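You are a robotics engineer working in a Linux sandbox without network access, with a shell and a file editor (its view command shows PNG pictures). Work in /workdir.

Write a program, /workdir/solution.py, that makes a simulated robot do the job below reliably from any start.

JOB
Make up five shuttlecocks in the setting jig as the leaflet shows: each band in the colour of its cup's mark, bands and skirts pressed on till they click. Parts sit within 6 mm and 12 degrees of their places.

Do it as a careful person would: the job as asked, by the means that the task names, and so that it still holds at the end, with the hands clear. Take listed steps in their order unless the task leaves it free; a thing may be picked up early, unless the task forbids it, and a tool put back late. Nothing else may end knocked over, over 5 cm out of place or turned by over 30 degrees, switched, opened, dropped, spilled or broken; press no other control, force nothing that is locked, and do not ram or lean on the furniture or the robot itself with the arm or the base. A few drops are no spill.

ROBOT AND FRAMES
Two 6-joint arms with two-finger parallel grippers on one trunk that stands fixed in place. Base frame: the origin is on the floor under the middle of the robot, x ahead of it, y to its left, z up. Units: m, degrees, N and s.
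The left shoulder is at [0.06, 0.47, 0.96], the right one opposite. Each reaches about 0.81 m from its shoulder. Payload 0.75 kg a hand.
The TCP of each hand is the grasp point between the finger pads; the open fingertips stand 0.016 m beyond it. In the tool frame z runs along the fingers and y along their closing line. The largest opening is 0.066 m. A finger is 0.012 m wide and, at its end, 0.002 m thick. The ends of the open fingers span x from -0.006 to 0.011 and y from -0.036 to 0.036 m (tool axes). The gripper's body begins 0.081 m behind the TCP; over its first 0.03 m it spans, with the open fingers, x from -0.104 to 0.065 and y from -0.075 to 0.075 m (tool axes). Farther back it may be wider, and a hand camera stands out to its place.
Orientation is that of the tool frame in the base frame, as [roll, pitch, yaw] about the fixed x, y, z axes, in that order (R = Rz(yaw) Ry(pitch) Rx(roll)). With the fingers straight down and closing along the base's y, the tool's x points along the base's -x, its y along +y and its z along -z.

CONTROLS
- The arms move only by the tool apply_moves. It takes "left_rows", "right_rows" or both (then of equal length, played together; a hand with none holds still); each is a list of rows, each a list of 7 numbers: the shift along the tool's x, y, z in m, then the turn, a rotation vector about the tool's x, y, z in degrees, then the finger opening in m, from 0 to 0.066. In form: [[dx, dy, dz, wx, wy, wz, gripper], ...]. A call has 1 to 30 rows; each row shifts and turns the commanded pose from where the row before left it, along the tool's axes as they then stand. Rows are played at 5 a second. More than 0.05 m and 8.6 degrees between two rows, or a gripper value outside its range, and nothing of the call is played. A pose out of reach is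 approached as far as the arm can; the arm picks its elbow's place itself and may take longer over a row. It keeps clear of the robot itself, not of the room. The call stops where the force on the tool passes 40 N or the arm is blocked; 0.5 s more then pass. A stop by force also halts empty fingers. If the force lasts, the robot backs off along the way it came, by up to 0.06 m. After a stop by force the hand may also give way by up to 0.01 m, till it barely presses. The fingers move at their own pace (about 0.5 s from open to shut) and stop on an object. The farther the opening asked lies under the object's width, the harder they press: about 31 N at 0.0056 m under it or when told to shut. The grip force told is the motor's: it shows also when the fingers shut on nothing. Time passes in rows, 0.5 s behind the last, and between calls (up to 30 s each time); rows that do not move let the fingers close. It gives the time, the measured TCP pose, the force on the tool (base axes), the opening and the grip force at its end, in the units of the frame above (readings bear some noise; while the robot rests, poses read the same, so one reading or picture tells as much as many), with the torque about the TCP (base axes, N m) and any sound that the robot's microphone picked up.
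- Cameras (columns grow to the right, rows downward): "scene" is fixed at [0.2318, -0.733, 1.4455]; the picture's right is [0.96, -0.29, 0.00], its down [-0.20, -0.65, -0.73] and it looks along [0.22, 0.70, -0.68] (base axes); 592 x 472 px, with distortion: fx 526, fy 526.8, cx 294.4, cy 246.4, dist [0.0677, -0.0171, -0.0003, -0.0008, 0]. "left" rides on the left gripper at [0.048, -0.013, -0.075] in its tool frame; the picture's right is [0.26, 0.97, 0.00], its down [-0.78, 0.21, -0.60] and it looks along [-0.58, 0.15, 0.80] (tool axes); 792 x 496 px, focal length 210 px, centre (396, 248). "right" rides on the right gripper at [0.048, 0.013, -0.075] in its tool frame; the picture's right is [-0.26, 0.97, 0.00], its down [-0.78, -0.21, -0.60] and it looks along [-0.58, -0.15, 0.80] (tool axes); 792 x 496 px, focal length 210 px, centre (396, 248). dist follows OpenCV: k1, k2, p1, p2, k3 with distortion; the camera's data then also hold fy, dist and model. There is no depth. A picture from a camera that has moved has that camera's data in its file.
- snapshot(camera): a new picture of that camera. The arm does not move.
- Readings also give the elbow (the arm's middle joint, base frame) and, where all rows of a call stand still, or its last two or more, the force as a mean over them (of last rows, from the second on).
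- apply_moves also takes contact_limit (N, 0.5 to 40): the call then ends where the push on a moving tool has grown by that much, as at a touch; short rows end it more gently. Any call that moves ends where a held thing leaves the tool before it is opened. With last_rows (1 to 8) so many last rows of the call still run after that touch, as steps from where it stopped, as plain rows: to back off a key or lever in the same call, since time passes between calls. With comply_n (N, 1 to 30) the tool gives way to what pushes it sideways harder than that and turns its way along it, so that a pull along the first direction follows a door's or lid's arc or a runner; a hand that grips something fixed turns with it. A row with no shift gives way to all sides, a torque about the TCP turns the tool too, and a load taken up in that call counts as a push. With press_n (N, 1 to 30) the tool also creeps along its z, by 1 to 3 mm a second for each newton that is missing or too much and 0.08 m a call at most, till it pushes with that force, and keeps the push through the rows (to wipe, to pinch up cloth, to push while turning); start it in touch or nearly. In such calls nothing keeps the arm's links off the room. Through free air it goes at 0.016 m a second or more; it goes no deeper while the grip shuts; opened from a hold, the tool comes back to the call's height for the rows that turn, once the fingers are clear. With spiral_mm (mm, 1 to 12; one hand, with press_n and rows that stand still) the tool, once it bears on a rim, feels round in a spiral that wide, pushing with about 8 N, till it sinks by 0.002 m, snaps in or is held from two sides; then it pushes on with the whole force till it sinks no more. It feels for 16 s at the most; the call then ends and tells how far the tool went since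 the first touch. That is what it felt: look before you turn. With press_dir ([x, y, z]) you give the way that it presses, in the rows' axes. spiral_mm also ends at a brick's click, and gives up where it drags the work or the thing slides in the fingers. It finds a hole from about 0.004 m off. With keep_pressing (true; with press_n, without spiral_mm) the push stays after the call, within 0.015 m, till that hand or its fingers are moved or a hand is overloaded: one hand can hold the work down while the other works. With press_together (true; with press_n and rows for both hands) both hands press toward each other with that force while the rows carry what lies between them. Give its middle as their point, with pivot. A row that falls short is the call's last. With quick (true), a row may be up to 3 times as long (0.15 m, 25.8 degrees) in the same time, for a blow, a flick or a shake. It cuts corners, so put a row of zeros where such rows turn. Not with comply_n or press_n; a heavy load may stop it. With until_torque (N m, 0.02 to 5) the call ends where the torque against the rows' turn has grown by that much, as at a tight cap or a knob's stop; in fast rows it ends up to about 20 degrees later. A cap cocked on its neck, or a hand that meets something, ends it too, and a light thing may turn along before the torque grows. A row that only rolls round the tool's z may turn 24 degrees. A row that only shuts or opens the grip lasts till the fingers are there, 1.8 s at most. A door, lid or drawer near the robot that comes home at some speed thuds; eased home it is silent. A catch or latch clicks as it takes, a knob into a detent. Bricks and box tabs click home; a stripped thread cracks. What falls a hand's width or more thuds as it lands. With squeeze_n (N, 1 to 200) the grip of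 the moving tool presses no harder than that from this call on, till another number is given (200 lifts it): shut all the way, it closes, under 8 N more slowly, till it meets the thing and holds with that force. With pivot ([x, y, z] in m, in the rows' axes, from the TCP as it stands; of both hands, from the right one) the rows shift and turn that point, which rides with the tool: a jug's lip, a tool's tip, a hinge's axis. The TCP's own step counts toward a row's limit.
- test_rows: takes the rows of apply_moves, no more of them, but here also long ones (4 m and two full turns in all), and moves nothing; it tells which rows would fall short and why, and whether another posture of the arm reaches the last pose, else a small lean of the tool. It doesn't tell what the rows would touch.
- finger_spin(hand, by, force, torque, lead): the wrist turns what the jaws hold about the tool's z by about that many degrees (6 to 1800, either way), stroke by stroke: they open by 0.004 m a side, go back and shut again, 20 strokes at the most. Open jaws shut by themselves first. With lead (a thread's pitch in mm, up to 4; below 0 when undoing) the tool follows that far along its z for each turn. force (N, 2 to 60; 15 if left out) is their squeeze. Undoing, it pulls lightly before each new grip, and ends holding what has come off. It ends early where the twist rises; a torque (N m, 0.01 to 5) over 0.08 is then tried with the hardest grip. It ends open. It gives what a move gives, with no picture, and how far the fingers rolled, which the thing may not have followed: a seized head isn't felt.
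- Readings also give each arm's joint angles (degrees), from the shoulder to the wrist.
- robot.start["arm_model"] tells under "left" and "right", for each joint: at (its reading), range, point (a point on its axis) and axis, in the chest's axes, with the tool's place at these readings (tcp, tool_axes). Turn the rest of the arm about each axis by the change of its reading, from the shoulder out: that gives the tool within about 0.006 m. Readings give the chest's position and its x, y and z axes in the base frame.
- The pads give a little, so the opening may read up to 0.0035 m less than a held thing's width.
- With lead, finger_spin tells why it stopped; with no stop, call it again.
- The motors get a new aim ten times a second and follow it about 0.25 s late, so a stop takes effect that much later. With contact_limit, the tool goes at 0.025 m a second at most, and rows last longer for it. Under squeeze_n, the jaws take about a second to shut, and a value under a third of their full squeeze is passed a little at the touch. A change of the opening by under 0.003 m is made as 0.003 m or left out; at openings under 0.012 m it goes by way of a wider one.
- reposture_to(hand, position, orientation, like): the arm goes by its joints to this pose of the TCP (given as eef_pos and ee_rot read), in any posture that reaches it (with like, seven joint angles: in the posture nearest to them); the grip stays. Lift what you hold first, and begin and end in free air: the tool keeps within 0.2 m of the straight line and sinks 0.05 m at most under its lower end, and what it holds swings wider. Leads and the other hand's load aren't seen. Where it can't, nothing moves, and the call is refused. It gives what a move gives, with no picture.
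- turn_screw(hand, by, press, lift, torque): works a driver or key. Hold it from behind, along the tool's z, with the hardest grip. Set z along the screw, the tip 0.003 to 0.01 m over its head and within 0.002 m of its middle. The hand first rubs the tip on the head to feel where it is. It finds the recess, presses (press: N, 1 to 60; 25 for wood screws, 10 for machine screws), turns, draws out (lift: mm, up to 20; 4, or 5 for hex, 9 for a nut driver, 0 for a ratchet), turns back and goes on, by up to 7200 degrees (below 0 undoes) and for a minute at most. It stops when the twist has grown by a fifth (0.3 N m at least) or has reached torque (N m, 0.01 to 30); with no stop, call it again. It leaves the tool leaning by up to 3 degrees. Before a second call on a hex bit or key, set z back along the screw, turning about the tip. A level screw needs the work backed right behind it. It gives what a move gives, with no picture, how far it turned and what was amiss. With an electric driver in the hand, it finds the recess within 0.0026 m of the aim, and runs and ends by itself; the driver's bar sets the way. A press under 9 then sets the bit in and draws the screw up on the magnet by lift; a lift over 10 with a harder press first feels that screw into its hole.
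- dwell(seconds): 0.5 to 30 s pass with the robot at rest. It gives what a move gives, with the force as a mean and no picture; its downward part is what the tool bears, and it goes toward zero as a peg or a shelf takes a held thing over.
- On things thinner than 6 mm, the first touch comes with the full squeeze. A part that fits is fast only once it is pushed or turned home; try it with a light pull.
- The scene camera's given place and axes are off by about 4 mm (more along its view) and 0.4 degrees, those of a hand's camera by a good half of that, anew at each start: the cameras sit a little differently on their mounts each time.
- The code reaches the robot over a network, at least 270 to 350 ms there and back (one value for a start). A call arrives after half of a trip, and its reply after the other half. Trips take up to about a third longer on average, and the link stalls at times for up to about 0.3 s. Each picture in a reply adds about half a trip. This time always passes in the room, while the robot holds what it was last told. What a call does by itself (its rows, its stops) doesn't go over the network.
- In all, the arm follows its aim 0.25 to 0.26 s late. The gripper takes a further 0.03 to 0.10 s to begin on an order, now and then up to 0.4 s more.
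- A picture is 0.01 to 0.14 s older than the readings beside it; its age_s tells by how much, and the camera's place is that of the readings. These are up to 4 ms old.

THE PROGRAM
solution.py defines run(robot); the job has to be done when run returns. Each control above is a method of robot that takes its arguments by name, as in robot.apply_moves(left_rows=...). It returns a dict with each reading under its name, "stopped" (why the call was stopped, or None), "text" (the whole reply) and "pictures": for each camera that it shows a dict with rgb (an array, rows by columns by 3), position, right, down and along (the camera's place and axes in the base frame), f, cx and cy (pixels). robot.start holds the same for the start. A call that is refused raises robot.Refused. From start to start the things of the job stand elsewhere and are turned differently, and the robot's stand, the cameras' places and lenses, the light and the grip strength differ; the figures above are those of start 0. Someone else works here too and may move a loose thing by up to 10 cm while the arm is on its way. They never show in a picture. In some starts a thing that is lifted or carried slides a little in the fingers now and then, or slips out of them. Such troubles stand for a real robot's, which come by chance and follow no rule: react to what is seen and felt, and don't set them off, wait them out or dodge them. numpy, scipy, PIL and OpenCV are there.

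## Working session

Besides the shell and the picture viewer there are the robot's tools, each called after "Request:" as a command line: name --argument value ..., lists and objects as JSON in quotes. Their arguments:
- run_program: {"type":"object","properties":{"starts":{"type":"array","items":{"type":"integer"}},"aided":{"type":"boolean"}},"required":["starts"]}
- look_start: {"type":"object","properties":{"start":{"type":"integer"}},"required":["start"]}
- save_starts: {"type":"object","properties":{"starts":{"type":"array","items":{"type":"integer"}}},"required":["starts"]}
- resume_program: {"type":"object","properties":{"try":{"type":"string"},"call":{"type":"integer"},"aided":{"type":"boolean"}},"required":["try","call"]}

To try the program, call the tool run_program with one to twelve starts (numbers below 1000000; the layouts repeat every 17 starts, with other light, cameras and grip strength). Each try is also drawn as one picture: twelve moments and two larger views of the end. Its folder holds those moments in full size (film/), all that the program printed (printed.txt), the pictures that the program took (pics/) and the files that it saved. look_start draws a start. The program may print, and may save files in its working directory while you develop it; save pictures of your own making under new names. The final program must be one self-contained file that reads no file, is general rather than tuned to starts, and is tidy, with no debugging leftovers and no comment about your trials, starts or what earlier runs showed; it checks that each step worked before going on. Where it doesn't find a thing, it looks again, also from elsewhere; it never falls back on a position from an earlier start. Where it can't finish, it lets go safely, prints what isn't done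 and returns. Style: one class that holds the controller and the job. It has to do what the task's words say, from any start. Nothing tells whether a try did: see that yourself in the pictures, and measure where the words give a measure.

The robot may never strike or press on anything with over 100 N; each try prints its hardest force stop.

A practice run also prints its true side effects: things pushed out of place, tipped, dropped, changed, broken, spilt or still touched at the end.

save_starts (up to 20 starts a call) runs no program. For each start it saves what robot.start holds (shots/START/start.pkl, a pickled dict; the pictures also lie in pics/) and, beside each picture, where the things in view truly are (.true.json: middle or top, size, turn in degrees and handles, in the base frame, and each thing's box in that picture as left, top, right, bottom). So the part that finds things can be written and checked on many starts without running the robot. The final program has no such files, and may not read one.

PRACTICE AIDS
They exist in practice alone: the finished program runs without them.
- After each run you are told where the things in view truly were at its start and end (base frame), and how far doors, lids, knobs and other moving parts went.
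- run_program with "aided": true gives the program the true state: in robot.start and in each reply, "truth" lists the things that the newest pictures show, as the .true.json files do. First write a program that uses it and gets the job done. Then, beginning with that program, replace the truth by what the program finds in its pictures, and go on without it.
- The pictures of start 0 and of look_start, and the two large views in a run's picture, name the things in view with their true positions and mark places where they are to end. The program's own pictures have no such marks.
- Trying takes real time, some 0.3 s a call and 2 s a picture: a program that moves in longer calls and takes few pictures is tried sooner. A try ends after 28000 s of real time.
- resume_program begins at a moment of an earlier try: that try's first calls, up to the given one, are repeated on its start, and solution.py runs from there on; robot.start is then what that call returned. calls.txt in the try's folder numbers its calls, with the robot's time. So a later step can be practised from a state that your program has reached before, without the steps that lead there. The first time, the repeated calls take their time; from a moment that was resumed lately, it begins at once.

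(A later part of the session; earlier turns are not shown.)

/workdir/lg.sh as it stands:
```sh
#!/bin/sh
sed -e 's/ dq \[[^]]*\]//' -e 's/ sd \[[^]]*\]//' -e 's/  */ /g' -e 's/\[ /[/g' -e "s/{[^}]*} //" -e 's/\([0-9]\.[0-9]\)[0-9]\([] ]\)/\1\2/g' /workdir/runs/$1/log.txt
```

```bash
cd /workdir && cat src/e_core.py src/h_work.py
```

```text
# ---------------------------------------------------------------- the controller and the job

# What lies between an arm's readings and its true pose: joint offsets, sag, slack, and nudges of its base and tool.
OFFSETS, SAG, SLACK, BASE, TOOL = (slice(first, first + 6) for first in range(0, 30, 6))
ARM_DOUBT = spread(np.array([1.5, 1, 1, 3.5, 2.5, 2, 0, .4, .5, .3, .4, 0, .05, .08, .08, .2, .25, .1]) * DEG,
                   [12, 12, 6, .4 * DEG, .4 * DEG, DEG, 1, 1, 1, .2 * DEG, .2 * DEG, 0])
# How far a joint's command has to lead it, by: nothing, the weight on it, the way it moves, that way times the weight.
LEAD = np.array([(0, 0, .15, 0), (0, -.82, .33, .36), (0, -.75, .48, 0),
                 (0, -.3, .13, 0), (0, -.1, .22, 0), (0, 0, .17, 0)]) * DEG
LEAD_SIGMA = np.array([(.03, 0, .05, 0), (.2, .2, .15, .15), (.2, .25, .15, .15),
                       (.08, .2, .06, 0), (.08, .15, .08, .05), (.05, 0, .08, 0)]) * DEG
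# A joint that has less than this to go counts as standing still.
STILL = np.array([.03, .03, .04, .1, .07, .3]) * DEG
# The joints' torque, in N mm, for each radian by which the command leads them.
STIFFNESS = np.array([40, 265, 220, 120, 120, 50]) * 1000.
# Pushes in newtons: the most for setting a part down, the least that counts as hard, and the most for a click.
LIGHT, HARD, FIRM = 3, 9, {'band': 27, 'skirt': 33}
# Squeezes in newtons: the one with which the fingers meet a part, and the one that sets them no limit.
GENTLE, UNLIMITED = 6, 200
# How much of its outline has to be found for a part to count as seen: anywhere, where it was put, or where it was.
SURE, LIKELY, FAINT = .4, .3, .2
# Where a part is tried, one after the other, until it goes in.
NUDGES = [(0, 0), (0, 0), (1.4, 0), (-1.4, 0), (0, 1.4), (0, -1.4)]
# The effort after which a step is given up: a move counts 1, a setback 3, and finding no way 15.
PATIENCE = 70
# The spots that a survey looks at, and the hand's height for each.
SURVEY = [(20, 380, 200), (170, 370, 200), (150, 170, 240), (0, 185, 130), (0, 75, 130),
          (0, -105, 120), (0, -230, 120), (170, -70, 240), (230, -330, 240), (20, -380, 200)]


def lead_terms(joints, way):
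    weight = weight_on(joints)
    return np.stack([np.ones_like(weight), weight, way, way * abs(weight)], -1)


def new_arm(side, name):
    """All that is known about an arm. It is adrift from a move that is cut short until its command is set anew."""
    return SimpleNamespace(
        name=name, side=side, joints=None, width=OPEN, command=None, opening=OPEN, trim=np.zeros(3),
        errors=np.zeros(30), doubt=ARM_DOUBT, lead=LEAD.copy(), lead_doubt=np.array([*map(spread, LEAD_SIGMA)]),
        camera=HAND_CAMERA[name], table=None, view=None, load=None, grasp=None, held=None, parked=False, adrift=False)


class ShuttleJob:
    """Guides the arms by the hands' cameras, keeps track of the parts and works through the leaflet."""

    def __init__(self, robot):
        self.robot = robot
        self.arms = [new_arm(side, name) for side, name in enumerate(SHOULDER)]
        self.station = pose((0, 0, TABLE_HEIGHT))
        self.ground = station_heights()
        self.leaflet = None
        self.marks = []
        self.parts = []
        self.failures = []
        self.refusals = 0
        self.clicked = self.popped = False
        self.note(robot.start)
        for arm in self.arms:
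            arm.command = forward(arm.joints)

    # ------------------------------------------------------------ where the hands truly are

    def note(self, reply):
        """Takes over the readings of a reply; what is known of an arm's slack fades as it moves."""
        self.clicked |= bool(re.search(r'heard:.*(snap|click)', reply['text']))
        self.popped |= bool(re.search(r'heard:.*pop', reply['text']))
        for arm in self.arms:
            axes = Rotation.from_euler('xyz', reply[arm.name + '_ee_rot'], degrees=True).as_matrix()
            joints = backward(pose(np.array(reply[arm.name + '_eef_pos']) * 1000 - SHOULDER[arm.name], axes))
            if arm.joints is not None:
                kept = np.ones(30)
                kept[SLACK] = np.exp(-length(joints - arm.joints) / (60 * DEG))
                arm.errors = arm.errors * kept
                arm.doubt = arm.doubt * np.outer(kept, kept) + ARM_DOUBT * (1 - kept ** 2)
            arm.joints, arm.width = joints, reply[arm.name + '_width'] * 1000
        return reply

    def base(self, arm, errors):
        return inverse(self.station) @ pose(SHOULDER[arm.name]) @ nudge(errors[BASE])

    def tool(self, arm, joints=None, errors=None):
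        """The tool's true pose in the station, by default for the present readings."""
        joints, errors = arm.joints if joints is None else joints, arm.errors if errors is None else errors
        links = joints + errors[OFFSETS] + errors[SLACK] + errors[SAG] * weight_on(joints)
        return self.base(arm, errors) @ forward(links) @ nudge(errors[TOOL])

    def joints_for(self, arm, tool):
        """The readings at which the tool truly has a pose."""
        errors = arm.errors
        links = backward(inverse(self.base(arm, errors)) @ tool @ inverse(nudge(errors[TOOL])))
        joints = links - errors[OFFSETS] - errors[SLACK]
        return joints - errors[SAG] * weight_on(joints)

    def snapshot(self, arm):
        """A view from a hand's camera, with the fingers marked as covering it."""
        view = develop(self.robot.snapshot(camera=arm.name)['pictures'][arm.name], arm.table)
        arm.table, view.pose = view.table, self.tool(arm) @ arm.camera
        return covered(view, [apply(self.tool(arm), hull) for hull in hand_hulls(arm.width)])

    def scene(self):
        picture = self.robot.snapshot(camera='scene')['pictures']['scene']
        view = develop(picture)
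        axes = np.transpose([picture[axis] for axis in ('right', 'down', 'along')])
        view.pose = inverse(self.station) @ pose(np.array(picture['position']) * 1000, axes)
        return view

    def look(self, arm):
        """Takes a picture and learns from the station's edges in it where the hand truly is."""
        view, tool = self.snapshot(arm), self.tool(arm)
        effect = np.array([between(np.eye(4), inverse(self.tool(arm, errors=arm.errors + 1e-4 * change)) @ tool)
                           for change in np.eye(30)]).T / 1e-4
        doubt = effect @ arm.doubt @ effect.T + spread([.15] * 3, [.07 * DEG] * 3)
        if arm.load:
            arm.load.pose = tool @ arm.held
        bare = covered(view, [body(part)[::5] for part in self.parts])
        match = fit([(bare, inverse(arm.camera))], doubt, station_outline(tool))
        view.placed = match.hits >= 40 and match.quality > .2
        if view.placed:
            gain = arm.doubt @ effect.T @ inverse(doubt)
            arm.doubt = arm.doubt - gain @ (doubt - match.doubt) @ gain.T
            arm.errors = arm.errors + gain @ match.step
            view.pose = self.tool(arm) @ arm.camera
        arm.view = view
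        return view

    def calibrate_camera(self, arm):
        """Finds how the camera sits on the hand from the open fingers in its picture."""
        view = develop(self.robot.snapshot(camera=arm.name)['pictures'][arm.name])
        frame = inverse(HAND_CAMERA[arm.name])
        match = fit([(view, frame)], spread([2.5] * 3, [.2 * DEG] * 3), finger_outline(arm.width))
        if match.quality > .5:
            arm.camera = inverse(frame @ nudge(match.step))
        return match.quality > .5

    # ------------------------------------------------------------ moving

    def reposture(self, arm, command):
        """Goes to a commanded pose through free air; afterwards the arm's command is known for certain."""
        position = (command[:3, 3] + SHOULDER[arm.name]) / 1000
        angles = Rotation.from_matrix(command[:3, :3]).as_euler('xyz', degrees=True)
        with suppress(self.robot.Refused):
            self.note(self.robot.reposture_to(hand=arm.name, position=position.tolist(), orientation=angles.tolist()))
            arm.command, arm.adrift = command, False

    def play(self, arm, commands, **options):
        """Sends commanded poses as rows; tells whether all of them were played."""
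        rows = []
        for command in commands:
            step = between(np.eye(4), inverse(arm.command) @ command)
            for pieces in range(int(max(length(step[:3]) / 48, length(step[3:]) / (8.4 * DEG))) + 1, 0, -1):
                step = between(np.eye(4), inverse(arm.command) @ command) / pieces
                shift, degrees = step[:3].round(1), (step[3:] / DEG).round(2)
                rows.append([*(shift / 1000).tolist(), *degrees.tolist(), arm.opening / 1000])
                arm.command = arm.command @ nudge(np.r_[shift, degrees * DEG])
        for first in range(0, len(rows), 30):
            reply = self.note(self.robot.apply_moves(**{arm.name + '_rows': rows[first:first + 30]}, **options))
            if reply['stopped'] or 'approached as far' in reply['text']:
                arm.command, arm.adrift = forward(arm.joints), True
                return False
        return True

    def aim_for(self, arm, joints, way):
        """The commanded joints that bring the true ones to a place as they move this way."""
        return np.clip(joints + (lead_terms(joints, way) * arm.lead).sum(-1), *STOPS)

    def learn_lead(self, arm, way, moved):
        """Refines the friction and droop of the joints that have just moved through free air."""
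        terms, lead = lead_terms(arm.joints, way), backward(arm.command) - arm.joints
        for joint in np.flatnonzero(moved):
            doubt = arm.lead_doubt[joint] + spread(LEAD_SIGMA[joint] * .06)
            scatter = terms[joint] @ doubt @ terms[joint] + (.12 * DEG) ** 2
            surprise = np.clip(lead[joint] - terms[joint] @ arm.lead[joint], -2 * scatter ** .5, 2 * scatter ** .5)
            gain = doubt @ terms[joint] / scatter
            arm.lead[joint] += gain * surprise
            arm.lead_doubt[joint] = doubt - np.outer(gain, gain) * scatter

    def ramp(self, arm, aim, stride):
        """Commands that lead evenly from the present one to these commanded joints."""
        count = int(length(between(arm.command, forward(aim))[:3]) / stride) + 1
        return list(forward(np.linspace(backward(arm.command), aim, count + 1)[1:]))

    def line(self, arm, start, goal):
        """The joints along a straight line between two true poses."""
        steps = np.linspace(0, 1, 12)[:, None] * between(start, goal)
        tools = pose(start[:3, 3] + steps[:, :3], Rotation.from_rotvec(steps[:, 3:]).as_matrix() @ start[:3, :3])
        return np.clip(self.joints_for(arm, tools), *STOPS)

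    def follow(self, arm, legs, pace):
        """Moves through free air along lines of joints, slowly near their ends and by pace mm a row between."""
        path, ways, arm.trim = [], [], np.zeros(3)
        for leg in legs:
            shifts, turns = length(np.diff(forward(leg)[:, :3, 3], axis=0)), abs(np.diff(leg, axis=0)).max(1)
            walked, stops = np.r_[0, np.cumsum(np.maximum(shifts, 220 * turns) + 1e-6)], [0]
            first, last = 1 if leg is legs[0] else 6, .5 if leg is legs[-1] else 5
            while stops[-1] < walked[-1]:
                stops.append(stops[-1] + min(pace, first + stops[-1], last + (walked[-1] - stops[-1]) / 2))
            path += list(np.transpose([np.interp(stops[1:], walked, joint) for joint in leg.T]))
            change = leg[-1] - leg[0]
            ways += [np.sign(change) * (abs(change) > STILL)] * (len(stops) - 1)
        commands = list(forward(self.aim_for(arm, np.array(path), np.array(ways))))
        wind_up = self.ramp(arm, self.aim_for(arm, arm.joints, ways[0] * (0, .7, .6, 0, .3, 0)), 2.5)
        done = self.play(arm, wind_up + commands + commands[-1:])
        if done and not arm.adrift:
            self.learn_lead(arm, ways[-1], abs(change) > .5 * DEG)
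        return done

    def move(self, arm, goal, pace=4.):
        return self.follow(arm, [self.line(arm, self.tool(arm), goal)], pace)

    def travel(self, arm, goal):
        """Rises as far as it takes to clear all things, swings across by the joints and comes straight down."""
        start, heights = self.tool(arm), widened(self.heights(arm.load), 14)
        shape = hand_shape(max(arm.width, arm.opening))
        if arm.load:
            shape = np.r_[shape, apply(arm.held, KINDS[arm.load.kind].shape[::3])]
        for level in range(0, 450, 8):
            high = [lifted(end, max(level - end[2, 3], 0)) for end in (start, goal)]
            across = np.linspace(*np.clip(self.joints_for(arm, np.array(high)), *STOPS), 40)
            if gap(heights, apply(self.tool(arm, across), shape)).min() > 12:
                break
        rise = [self.line(arm, start, high[0])] if level > start[2, 3] else []
        fall = [self.line(arm, high[1], goal)] if level > goal[2, 3] else []
        return self.follow(arm, rise + [across] + fall, 30)

    def push_step(self, arm, goal, push=0.):
        """A small step toward a true pose, with so many newtons downward on top of it.

        In a hard push shoulder and elbow both lean downward: set against each other, they would read as a great force.
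        """
        start, joints = self.tool(arm), self.joints_for(arm, pose(arm.trim * (push < HARD)) @ goal)
        way = np.sign(joints - arm.joints) * (abs(joints - arm.joints) > 2 * STILL)
        if push >= HARD:
            way[1:3] = 1, .5
        lever = (forward(joints + 1e-4 * np.eye(6)) - forward(joints))[:, 2, 3] / 1e-4
        commands = self.ramp(arm, self.aim_for(arm, joints - push * lever / STIFFNESS, way), 1.5)
        done = self.play(arm, commands + 2 * commands[-1:])
        if apart(start, self.tool(arm)) < .3:
            arm.trim = np.clip(arm.trim + between(self.tool(arm), goal)[:3] * (.6, .6, 0), -1.2, 1.2)
        return done

    def descend(self, arm, goal, gate, within):
        """Comes down to gate mm above a pose in small steps, each of which also works off the sideways error."""
        for _ in range(7):
            tool = self.tool(arm)
            above = tool[2, 3] - goal[2, 3]
            if above < gate + 1.2 and apart(tool, goal) < within:
                break
            if not self.push_step(arm, lifted(goal, np.clip(above - .3, gate - .7, max(gate, above - 2.5)))):
                return False
        return True

    def grip(self, arm, opening, **options):
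        arm.opening = min(opening, OPEN)
        return self.play(arm, [arm.command] * 2, **options)

    def shut(self, arm, kind):
        """Shuts the fingers. They meet a cork or a band gently at first, as it may be unable to give way."""
        if kind in ('cork', 'band'):
            return all([self.grip(arm, 0, squeeze_n=squeeze) for squeeze in (GENTLE, UNLIMITED)])
        return self.grip(arm, 0)

    def lookout(self, arm, bearing, reach, height, tilt):
        """A pose from the shoulder, facing inward by a bearing, in which the hand's camera overlooks the table."""
        heading = about_z(-np.sign(SHOULDER[arm.name][1]) * bearing)
        place = heading @ (reach, 0, TABLE_HEIGHT + height - SHOULDER[arm.name][2])
        return pose(place, heading @ about_y(np.pi - tilt))

    def park(self, arm):
        """Takes an arm out of the other one's way, high and clear of the work."""
        command = self.lookout(arm, 12 * DEG, 330, 230, 10 * DEG)
        if not any(self.travel(arm, self.tool(arm, backward(command))) for _ in range(2)):
            raise RuntimeError(f'the {arm.name} arm is blocked')
        self.reposture(arm, command)
        arm.parked = True

    def use(self, arm):
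        """Leaves the table to one arm."""
        for other in self.arms:
            if other is not arm and not other.parked:
                self.park(other)
        arm.parked = False

    # ------------------------------------------------------------ picking up, putting down and pressing

    def undisturbed(self, arm):
        """Whether the loose cones round the hand still stand where they are believed to."""
        near = [cone for cone in self.loose('cone') if cone is not arm.load and apart(cone.pose, self.tool(arm)) < 170]
        matches = [self.recheck([arm.view], copy(cone)) for cone in near]
        return not any(match.shown > 30 and match.quality < FAINT for match in matches)

    def rise(self, arm, height):
        """Lifts the hand straight up, and makes sure of its command if a move has been cut short."""
        done = self.move(arm, lifted(self.tool(arm), height + 30 * arm.adrift), 4)
        if arm.adrift:
            self.reposture(arm, forward(arm.joints))
        return done

    def holds(self, arm):
        return arm.load is not None and arm.width > .4 * arm.grasp.width

    def pick(self, arm, part, grasp, tool):
        """Takes a part up; on the way down it checks twice that the part is still there."""
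        self.use(arm)
        arm.opening = grasp.opening
        tips = apply(tool, hand_shape(arm.opening))[:, 2].min()
        gate = max(body(part)[:, 2].max() - tips, 4) + 2
        aside = grasp.aside * (tool @ grasp.held)[:3, 0] * (tilt_of(part.pose) < 35 * DEG)
        for step, height in ((self.travel, max(88 - tips, gate + 16)), (self.move, gate + 3)):
            if not step(arm, pose(aside + height * UP) @ tool):
                return False
            before = part.pose
            if self.recheck([self.look(arm)], part).quality < FAINT or not self.undisturbed(arm):
                return False
            tool = carried_along(tool, before, part.pose)
        arm.view = None
        if aside.any():
            ready = self.move(arm, pose(aside + 4 * UP) @ tool, 3) and self.descend(arm, pose(aside) @ tool, 2, 1)
        else:
            ready = self.descend(arm, tool, gate + 2, .7 if arm.opening == OPEN else 2)
        for _ in range(4):
            just_above = lifted(tool, 1.5 if aside.any() else 2.5)
            ready = ready and self.move(arm, just_above, 2) and self.descend(arm, tool, .2, .7)
            if self.tool(arm)[2, 3] > tool[2, 3] - 2.2 and apart(self.tool(arm), tool) < 2:
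                break
        if not (ready and self.shut(arm, part.kind) and -6 < arm.width - grasp.width < 3.5):
            return False
        part.pose = tool @ grasp.held @ pose(grasp.ride * max(grasp.width - arm.width, 0) * UP)
        arm.load, arm.held, arm.grasp = part, inverse(self.tool(arm)) @ part.pose, grasp
        arm.held[1, 3] -= apply(arm.held, grasp.height * UP)[1]
        return self.rise(arm, 10) and self.holds(arm)

    def check_load(self, arm):
        """Looks how the part sits in the fingers and takes that over if it has slid; tells how far it has risen."""
        view, part, before = self.look(arm), arm.load, arm.held
        shift, degrees = KINDS[part.kind].blur
        doubt = wobble(arm.grasp.height, arm.held[:3, :3].T, (1, .3, 2), (1.2, 2, 1))
        near, far = (fit([(view, inverse(arm.camera) @ arm.held)], scale * doubt, part_outline(part.kind, part.colour))
                     for scale in (1, 25))
        match = far if far.hits > 1.3 * near.hits and far.quality > LIKELY else near
        if match.quality > FAINT and (length(match.step[:3]) > shift or length(match.step[3:5]) > degrees * DEG):
            arm.held = arm.held @ nudge(match.step)
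        return (self.tool(arm) @ (arm.held - before))[2, 3]

    def press(self, arm, goal, gate, most):
        """Feeds the tool down to a pose, pushing harder wherever it sticks; tells how far above that pose it ends.

        It pushes only lightly where it sticks high up, and gives up where the tool is drawn aside.
        """
        going = self.move(arm, lifted(goal, gate + 4), 3) and self.descend(arm, goal, gate, .6)
        push, above = 0, self.tool(arm)[2, 3] - goal[2, 3]
        while going and push <= (most if above < gate / 2 else LIGHT) and above > -gate / 2 and not self.clicked:
            going = self.push_step(arm, lifted(goal, above - 1.4), push)
            if not going or apart(self.tool(arm), goal) > 3.5:
                break
            sunk = above - (self.tool(arm)[2, 3] - goal[2, 3])
            above -= sunk
            if sunk < .6:
                push += min(push + 1, 3)
            elif sunk > 2.2 and push <= LIGHT:
                push = 0
        if going and most > LIGHT:
            self.push_step(arm, self.tool(arm))
        return above

    def put(self, arm, place, cup=None):
        """Sets the held part down at a pose and tells whether it stays there; a band is pressed on at once."""
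        part, entry, self.clicked = arm.load, KINDS[arm.load.kind].entry, False
        snug = part.kind != 'cone' and any(apart(place, seat) < 2 for seat in self.seats(part.kind))
        planned = place @ inverse(arm.held)
        if not self.travel(arm, lifted(planned, entry + 14)):
            return False
        for attempt, offset in enumerate(NUDGES):
            self.check_load(arm)
            goal = pose((*offset, 0)) @ place @ inverse(arm.held)
            joints = self.joints_for(arm, goal)
            if tilt_of(inverse(planned) @ goal) > 18 * DEG or (np.clip(joints, *STOPS) != joints).any():
                return False
            above = self.press(arm, goal, entry + 1, FIRM['band'] if part.kind == 'band' and cup is not None else LIGHT)
            if part.kind == 'skirt':
                above += self.check_load(arm)
            if self.clicked or above < (2.1 + .3 * attempt if snug else 8) or not self.holds(arm):
                break
            self.rise(arm, max(entry + 8 - above, 4))
        else:
            return False
        self.release(arm)
        part.pose = place
        if self.clicked and place[2, 3] > KINDS['cork'].height:
            part.cup = int(length(CUPS - place[:2, 3]).argmin())
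        return part.kind == 'band' and cup is not None or self.recheck([self.look(arm)], part).quality > LIKELY

    def release(self, arm):
        """Opens the fingers and lifts them off whatever is between them."""
        if arm.opening < 8:
            self.grip(arm, arm.width + 12)
        tall, arm.load = arm.load and arm.load.kind == 'skirt', None
        self.rise(arm, 34 if tall else 20)

    def let_go(self, arm):
        """Sets whatever a hand still holds down on a free place, tilted as it may be, and lifts the open hand clear."""
        if self.holds(arm):
            kind, heights = arm.load.kind, self.heights(arm.load)
            maps = with_margins(heights)
            ways = [self.prices([arm.grasp], place, maps) + (tilt_of(place),) for place in self.free_places(kind, True)]
            ways = [(price[arm.side, 0] + 3 * tilt, tools[arm.side, 0]) for price, tools, tilt in ways]
            for price, tool in sorted(ways, key=lambda way: way[0])[:3]:
                place = tool @ arm.grasp.held
                if tilt_of(inverse(arm.grasp.held) @ arm.held) > 10 * DEG:
                    spots = apply(place, [KINDS[kind].bulk * UP])[:, :2]
                    place = resting(heights, kind, spots, (tool @ arm.held)[:3, :3])[0]
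                if np.isfinite(price) and self.holds(arm) and self.rise(arm, 10):
                    self.put(arm, place)
        if self.holds(arm):
            clearance = gap(heights, apply(self.tool(arm) @ arm.held, KINDS[kind].shape))
            self.press(arm, lifted(self.tool(arm), -clearance), 8, 1)
        if arm.load:
            arm.view = None
        self.release(arm)

    def press_home(self, part, cup):
        """Presses a band or skirt that sits on its cork; tells whether it has clicked."""
        maps = with_margins(self.heights(part, *(other for other in self.parts if other.cup == cup)))
        price, tools = self.prices(PRESSES[part.kind], in_jig(part.kind, cup), maps, RESERVE)
        side, way = np.unravel_index((price + [[.5 * arm.parked] for arm in self.arms]).argmin(), price.shape)
        arm, tool, gate, self.clicked = self.arms[side], tools[side, way], 16 if part.kind == 'skirt' else 7, False
        if np.isinf(price[side, way]):
            return False
        self.use(arm)
        arm.opening = PRESSES[part.kind][way].opening
        if self.travel(arm, lifted(tool, gate + 16)) and arm.width < arm.opening + 4:
            self.look(arm)
            self.press(arm, tool, gate, FIRM[part.kind])
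            self.grip(arm, .6 * arm.opening)
        self.rise(arm, gate + 20)
        arm.view = None
        if not self.clicked:
            self.failures.append(tool)
            self.refusals += 1
        return self.clicked

    # ------------------------------------------------------------ the job

    def carry_out(self, leg):
        """Does one leg and tells whether it worked; if not, what is still held goes back or to a free place."""
        arm, part = leg.arm, leg.part
        picked = self.pick(arm, part, leg.grasp, leg.tool)
        if picked and part.kind == 'band':
            self.refusals = 0
        if picked and self.put(arm, leg.place, leg.cup):
            return True
        if arm.load is None or self.holds(arm):
            self.failures.append(leg.place @ inverse(leg.grasp.held) if picked else leg.tool)
        self.let_go(arm)
        return False

    def advance(self, kind, cup):
        """Does the next thing that a step of the leaflet calls for; tells whether it worked, or None if there is none.

        A band that refuses twice to click is taken to be upside down.
        """
        for arm in self.arms:
            arm.view = None
        parts = [part for part in self.loose() if (part.kind, part.colour) == self.wanted(kind, cup)]
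        part = next((part for part in parts if sits(part, in_jig(kind, cup))), None)
        if part and kind == 'band' and self.refusals >= 2:
            part.pose = upended(kind, in_jig(kind, cup))
        elif part:
            if kind not in PRESSES or self.press_home(part, cup):
                part.pose, part.cup = in_jig(kind, cup), cup
            return part.cup == cup
        leg = parts and self.next_leg(parts, cup)
        return self.carry_out(leg) if leg else None

    def unfinished(self):
        done = [(part.kind, part.cup) for part in self.parts]
        return [step for step in STEPS if step not in done]

    def work(self):
        """Always works at the leaflet's first open step; after a setback the table is looked over anew."""
        self.survey(self.find_bearings())
        effort = Counter()
        while self.unfinished():
            kind, cup = step = self.unfinished()[0]
            if effort[step] > PATIENCE:
                raise RuntimeError(f'no {kind} could be fitted in cup {cup + 1}')
            worked = self.advance(kind, cup)
            effort[step] += 15 if worked is None else 1 if worked else 3
            if worked and not self.unfinished():
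                worked = self.inspect([self.look_at(spot, 170) for spot in CUPS[::-2]])
            if not worked:
                self.survey([arm.view for arm in self.arms if arm.view])

    def finish(self):
        """Empties the hands, takes them clear of the work and tells what is left to do."""
        for arm in self.arms:
            try:
                if arm.load:
                    self.let_go(arm)
                if not arm.parked:
                    self.park(arm)
            except (RuntimeError, self.robot.Refused) as error:
                print(f'The {arm.name} arm could not be parked: {error}')
        left = [f'the {kind} of cup {cup + 1}' for kind, cup in self.unfinished()]
        left += ['a band or skirt that was heard to pop off again'] * self.popped
        print(f'Not done: {", ".join(left)}.' if left else 'All five shuttlecocks are made up.')
```

```bash
cd /workdir && cat at.sh && ./at.sh 034_start194 249 390 220 | head -150
```

```text
#!/bin/sh
/workdir/lg.sh $1 | awk -v a=$2 -v b=$3 '{n=substr($1,2)+0; if(n>=a&&n<=b)print}' | cut -c1-${4:-150}
[249] look l cork put innov [-0.1 -0.2 -0.2] [-0. 0. 0.] 286 0.91
[249] refine cork [130. 20. 8.4]/0 step [-1.5 -0.1 0.6] [1. 0.7] q 0.86/184 
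[249] PUT ok 
[249] PICK left cork [0. 120. 6.]/0 grasp 33 q [-51. 51. 81. 38. 54. -112.]
[250] go l at [-2.4 118.1 106.3] err [0.3 0. 0.4] top 106 w 39.0
[251] look l cork pick innov [-0.3 0. -0.1] [0. 0. 0.] 300 0.86
[251] refine cork [0. 120. 6.]/0 step [-0.3 -0.6 0.2] [-0.6 -0.4] q 0.97/156 
[252] go l at [-4.5 118.9 50. ] err [-1.8 -0.9 -1.3] top 106 w 39.0
[253] look l cork pick innov [0. 0.2 -0.3] [-0. 0. 0.] 219 0.85
[253] refine cork [0. 120. 6.]/0 step [-0.3 -0.4 -0.2] [-0.2 0. ] q 0.95/190 
[254] go l at [-2.5 117.7 42.1] err [0.4 -0.1 -0.2] top 50 w 39.0
[255] push 0 z 39.2 err [-0.9 0.1 -0.8] F [-6. 1. 3.] w 39.0
[256] push 0 z 39.7 err [0.1 0.3 0.4] F [3. -0. -1.] w 39.0
[257] grip l 0 w 25.6 7.2 at [-2.6 118.2 39.6]
[258] grip l 0 w 25.0 28.4 at [-2.5 118.2 39.7]
[259] go l at [-2. 118.9 50.4] err [-0.2 0.9 0.7] top 50 w 25.0
[259] PUT 3 [130. -64. 8.4]/0 q [-42. 76. 29. -8. 41. 10.]
[261] go l at [127.8 -62.7 68.3] err [0.4 -0.7 1.7] top 80 w 24.8
[262] look l cork put innov [0.1 0. 0. ] [0. -0. -0.] 211 0.79
[262] LOAD [1. -0.2 6.3] [-0.1 3.7] q 0.8 w 24.8 SLID 
[263] go l at [127.4 -60. 51.5] err [-0.1 0.6 1. ] top 68 w 24.8
[264] push 0 z 48.7 err [-0.8 0.6 -0.3] F [-14. 1. 3.] w 24.8
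[265] push 0 z 46.7 err [0.2 0.8 0.2] F [-12. 1. 4.] w 24.8
[266] push 0 z 46.7 err [-0. 0.5 0.3] F [15. 1. -6.] w 24.8
[267] push 0 z 45.7 err [0.8 -0.7 0.4] F [-4. 0. 3.] w 24.8
[268] push 0 z 43.5 err [-0.4 0.4 -0.8] F [13. 0. -2.] w 24.8
[269] push 0 z 42.9 err [0.2 0.1 0.8] F [-9. 0. 4.] w 24.8
[270] push 1 z 42.9 err [0.4 -0. 1.4] F [-1. 0. 5.] w 24.8
[271] push 3 z 41.6 err [-0.2 0.1 0.1] F [-13. 1. 9.] w 24.8
[272] push 3 z 41.5 err [-0.1 -0. 1.3] F [-16. -0. 10.] w 24.8
[272] PRESS 10 calls above 6.0 push 3 click False w 24.8
[273] go l at [127.1 -59.9 53.9] err [-0.3 0.5 0.3] top 54 w 24.8
[274] look l cork put innov [0. -0.2 -0.1] [-0. 0. 0.] 179 0.72
[274] LOAD [-0.3 0. 0.1] [-0.1 0.4] q 0.8 w 24.8 
[275] go l at [127.3 -60.5 49.1] err [0.2 0.1 -1.4] top 54 w 24.8
[276] push 0 z 47.7 err [0.5 0.3 1.1] F [3. 1. 3.] w 24.8
[277] push 0 z 46.1 err [-0.6 0.4 -0.4] F [-18. 0. 3.] w 24.8
[278] push 0 z 44.8 err [-0.1 0.3 -1. ] F [-18. -1. 3.] w 24.8
[279] push 0 z 44.1 err [0.1 0.2 0.7] F [1. -0. -2.] w 24.8
[280] push 0 z 43.7 err [0.4 0.3 0.9] F [3. 0. 3.] w 24.8
[281] push 1 z 42.5 err [-0.8 0.2 0.2] F [-12. 1. 3.] w 24.8
[282] push 1 z 41.5 err [-0.5 -0. 0.5] F [-15. 0. 5.] w 24.8
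[283] push 1 z 41.4 err [-0.1 -0.3 1.3] F [2. 0. 7.] w 24.8
[284] push 3 z 41.5 err [-0.1 -0.4 1.4] F [-15. -0. 8.] w 24.8
[284] PRESS 10 calls above 5.9 push 3 click False w 24.8
[285] go l at [125.9 -59.1 50.8] err [-1.7 0.6 -2.8] top 54 w 24.8
[286] look l cork put innov [0. -0.3 -0. ] [-0. 0. 0.] 180 0.72
[286] LOAD [-0.3 0. 0.2] [0.2 0.5] q 0.8 w 24.8 
[287] go l at [127.7 -60. 50.1] err [-1. -0.2 -0.5] top 51 w 24.8
[288] push 0 z 47.7 err [0.1 -0.7 0.1] F [-16. -0. 3.] w 24.8
[289] push 0 z 48.6 err [1.3 -0.7 2. ] F [-4. 0. 4.] w 24.8
[290] push 0 z 47.0 err [-0.6 0.2 0.5] F [-3. -1. 1.] w 24.8
[291] push 0 z 46.8 err [-0.7 -0.5 0.2] F [-11. -1. 4.] w 24.8
[292] push 0 z 44.1 err [-0.9 0.4 -2.3] F [-1. 0. -2.] w 24.8
[293] push 0 z 45.1 err [-1.4 0.4 -0.8] F [-17. 0. 3.] w 24.8
[294] push 0 z 45.5 err [-0.3 0.5 -0.4] F [-5. 0. 2.] w 24.8
[295] push 0 z 46.0 err [0.4 0.3 2. ] F [-10. -1. 3.] w 24.8
[296] push 1 z 44.2 err [-0.5 0. -0.4] F [-9. 0. 3.] w 24.8
[297] push 1 z 43.4 err [-0.8 -0.6 0.6] F [-19. -0. 6.] w 24.8
[298] push 1 z 43.2 err [0.1 -1. 1.2] F [-1. 1. 10.] w 24.8
[299] push 3 z 43.1 err [-0.3 -1.3 1.3] F [-11. -0. 9.] w 24.8
[299] PRESS 13 calls above 7.6 push 3 click False w 24.8
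[300] go l at [126.5 -59.5 50.7] err [-1.9 0.7 -2.9] top 54 w 24.8
[301] look l cork put innov [0.1 0. -0.1] [0. -0. -0.] 180 0.74
[301] LOAD [-0.3 0. 0.2] [0.1 0.3] q 0.8 w 24.8 
[302] go l at [125.9 -60.5 50.7] err [0.1 0.1 0.1] top 51 w 24.8
[303] push 0 z 44.8 err [-1.5 0.3 -3.4] F [-17. -1. 3.] w 24.8
[304] push 0 z 45.5 err [-0.3 0.2 -0.3] F [-8. -0. 2.] w 24.8
[305] push 0 z 46.6 err [1.4 -0.2 2.5] F [1. -1. 4.] w 24.8
[306] push 1 z 44.6 err [-1. 0.2 -0.6] F [-1. -0. -1.] w 24.8
[307] push 1 z 42.9 err [0.1 0.1 -0.3] F [-4. 1. 4.] w 24.8
[308] push 1 z 41.6 err [-0.2 0.3 0.1] F [-16. -1. 5.] w 24.8
[309] push 1 z 41.5 err [0.9 0.2 1.3] F [-8. -0. 5.] w 24.8
[310] push 3 z 41.6 err [0.8 0.1 1.5] F [15. 1. -3.] w 24.8
[310] PRESS 9 calls above 6.0 push 3 click False w 24.8
[311] go l at [125.2 -59.1 49.4] err [-2. 0.6 -4.2] top 54 w 24.8
[312] look l cork put innov [0. -0.2 0. ] [-0. -0. -0.] 182 0.73
[312] LOAD [-0.3 0. 0.2] [0.4 -0.9] q 0.8 w 24.8 
[313] go l at [127.2 -58.3 50.2] err [-0.4 0.6 -0.3] top 51 w 24.8
[314] push 0 z 48.3 err [1.1 -0.3 0.5] F [-18. 0. 3.] w 24.8
[315] push 0 z 44.4 err [-1.2 -0.2 -2.2] F [9. 0. -2.] w 24.8
[316] push 0 z 45.1 err [-0.5 -0.4 -0.7] F [-8. -1. 2.] w 24.8
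[317] push 0 z 45.1 err [-0.5 -0.4 -0.7] F [-7. 0. 3.] w 24.8
[318] push 0 z 45.2 err [-0.2 -0.4 -0.6] F [-17. -0. 3.] w 24.8
[319] push 0 z 45.0 err [0.2 0.5 1.2] F [-14. -1. 4.] w 24.8
[320] push 1 z 43.3 err [-0.1 -0.8 -0.4] F [-16. 0. 4.] w 24.8
[321] push 1 z 41.4 err [0.7 -0.9 -0.4] F [9. 0. 7.] w 24.8
[322] push 1 z 41.5 err [0.7 -1. 1.5] F [-6. -0. 5.] w 24.8
[323] push 3 z 41.7 err [0.6 -0.8 1.5] F [20. 0. -3.] w 24.8
[323] PRESS 11 calls above 6.1 push 3 click False w 24.8
[324] go l at [126.2 -59.3 52. ] err [-1.1 0.1 -1.6] top 54 w 24.8
[325] look l cork put innov [0.1 0.1 0.1] [0. -0. 0.] 179 0.73
[325] LOAD [-0.4 0. 0.2] [0.3 -0.8] q 0.8 w 24.8 
[326] go l at [127. -60.3 50.9] err [-1.2 1.1 0.3] top 52 w 24.8
[327] push 0 z 48.3 err [-0.3 0.1 -0.1] F [-13. 0. 5.] w 24.8
[328] push 0 z 46.7 err [0.1 -0. 0.1] F [-17. 0. 3.] w 24.8
[329] push 0 z 44.6 err [0.4 0.2 -0.7] F [5. -0. 4.] w 24.8
[330] push 0 z 44.4 err [0.3 0.2 1.2] F [-9. 1. 4.] w 24.8
[331] push 1 z 44.1 err [0.4 0.4 1.1] F [-5. 1. 7.] w 24.8
[332] push 3 z 41.9 err [-1.2 0.5 -0.8] F [14. 1. 2.] w 24.8
[333] push 3 z 41.7 err [-0.7 0.4 1.2] F [-27. 1. 13.] w 24.8
[333] PRESS 8 calls above 6.1 push 3 click False w 24.8
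[334] go l at [127. -60.6 52.4] err [-0.2 0.5 -1.2] top 54 w 24.8
[334] PUT FAILED 
[335] go l at [127. -60.4 63.4] err [-0.2 0.2 1. ] top 62 w 24.8
[335] PUT None [0. 120. 6.]/0 q [-53. 53. 81. 43. 56. -117.]
[337] go l at [-4.6 116.9 55.8] err [0.3 -1.2 -1.4] top 88 w 24.8
[338] look l cork put innov [-0.1 0.2 -0.3] [0.1 0. -0. ] 222 0.80
[338] LOAD [-0.1 0.4 0.1] [0.3 -1.1] q 0.7 w 24.8 
[339] go l at [-3.7 117.2 47.9] err [0.2 -0.1 -0.3] top 56 w 24.8
[340] push 0 z 44.9 err [0.2 0.1 -0.4] F [-4. -1. 3.] w 24.8
[341] push 0 z 43.3 err [-0.9 0.1 -0.2] F [-6. 0. 3.] w 24.8
[342] push 0 z 40.6 err [0.4 -0.3 -1.3] F [-3. -0. 2.] w 24.8
[343] push 0 z 40.1 err [1. 0. 0.9] F [-1. 0. 4.] w 24.8
[344] push 1 z 37.0 err [-0.8 0.3 -1.7] F [-5. -0. 3.] w 24.8
[345] push 0 z 34.5 err [-1.7 0.4 -1.1] F [-9. 0. 3.] w 24.8
[346] push 0 z 32.8 err [-1. 0.2 -0.3] F [-7. -1. 5.] w 24.8
[347] push 0 z 32.8 err [-0.9 0.2 1.4] F [-9. -1. 8.] w 24.8
[348] push 1 z 32.7 err [1.1 0.2 1.3] F [-10. -0. 7.] w 24.8
[349] push 3 z 32.6 err [1.3 0.2 1.3] F [8. -1. 4.] w 24.8
[349] PRESS 11 calls above -0.5 push 3 click False w 24.8
[350] grip l 37 w 36.9 0.1 at [-4.4 116.8 30.5]
[351] go l at [-4. 117.2 50.5] err [-0.1 0.6 -0. ] top 51 w 36.9
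[352] look l cork put innov [0.2 -0.1 -0.3] [0. -0. -0.] 215 0.78
[352] refine cork [0. 120. 6.]/0 step [0.2 -1. 0. ] [0.4 0.1] q 0.92/189 
[352] PUT ok 
[353] go l at [-4.6 117. 71.1] err [-0.4 -0.5 0.9] top 70 w 36.9
[353] SURVEY
[354] go l at [-50.5 352.7 230. ] err [0.5 0.3 0.9] top 229 w 36.9
[357] go l at [-12.4 377.2 199.2] err [-0.4 -0.8 0.1] top 229 w 65.8
[358] look l survey innov [0.1 -0.1 0.3] [0. -0. -0.] 170 0.96
[359] go l at [79.9 372.2 198.5] err [0.4 0.6 -0.6] top 199 w 65.8
[360] look l survey innov [0. -0. -0.3] [0. 0. -0.] 211 0.86
[361] go l at [31.1 217.9 238.9] err [-0.7 0.3 0.8] top 238 w 65.8
[362] look l survey innov [0.1 -0. 0.1] [-0. -0.1 0. ] 318 0.87
[363] go l at [-19.5 185.4 127.1] err [-0.4 0.2 -0.7] top 239 w 65.8
[364] look l survey innov [0. 0.2 -0.2] [0. -0. -0.] 244 0.80
[365] go l at [-31.5 89.7 126.6] err [0.7 0.6 -0.2] top 127 w 65.8
[366] look l survey innov [-0.1 -0.2 0. ] [-0. 0.1 0.1] 304 0.76
[367] go l at [-50.9 351.8 229.6] err [0.4 -0.6 0.5] top 229 w 65.8
[369] go r at [-34.2 -137.1 115.7] err [0.3 -0.4 0.1] top 225 w 66.0
[370] look r survey innov [-0.5 -0.3 0.2] [-0. 0.1 -0.1] 216 0.74
[371] go r at [-19.8 -243.5 115.9] err [0.1 0.6 -1. ] top 117 w 66.0
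[372] look r survey innov [0. 0.2 -0.1] [0. -0. 0.] 128 0.65
[373] go r at [14.2 -195. 234.6] err [-0.6 -0.2 -1. ] top 236 w 66.0
[374] look r survey innov [0.2 0.2 -0.3] [0. -0. -0.] 168 0.74
[375] go r at [79.8 -376.5 237.6] err [-0.5 1. 0.4] top 237 w 66.0
[376] look r survey innov [0.1 0.2 0.1] [0. -0. 0.] 186 0.79
[377] go r at [-14.8 -397.3 197.4] err [0.3 0.2 -0.5] top 238 w 66.0
[378] look r survey innov [0. 0. 0.] [0. 0. 0.] 36 0.78
```

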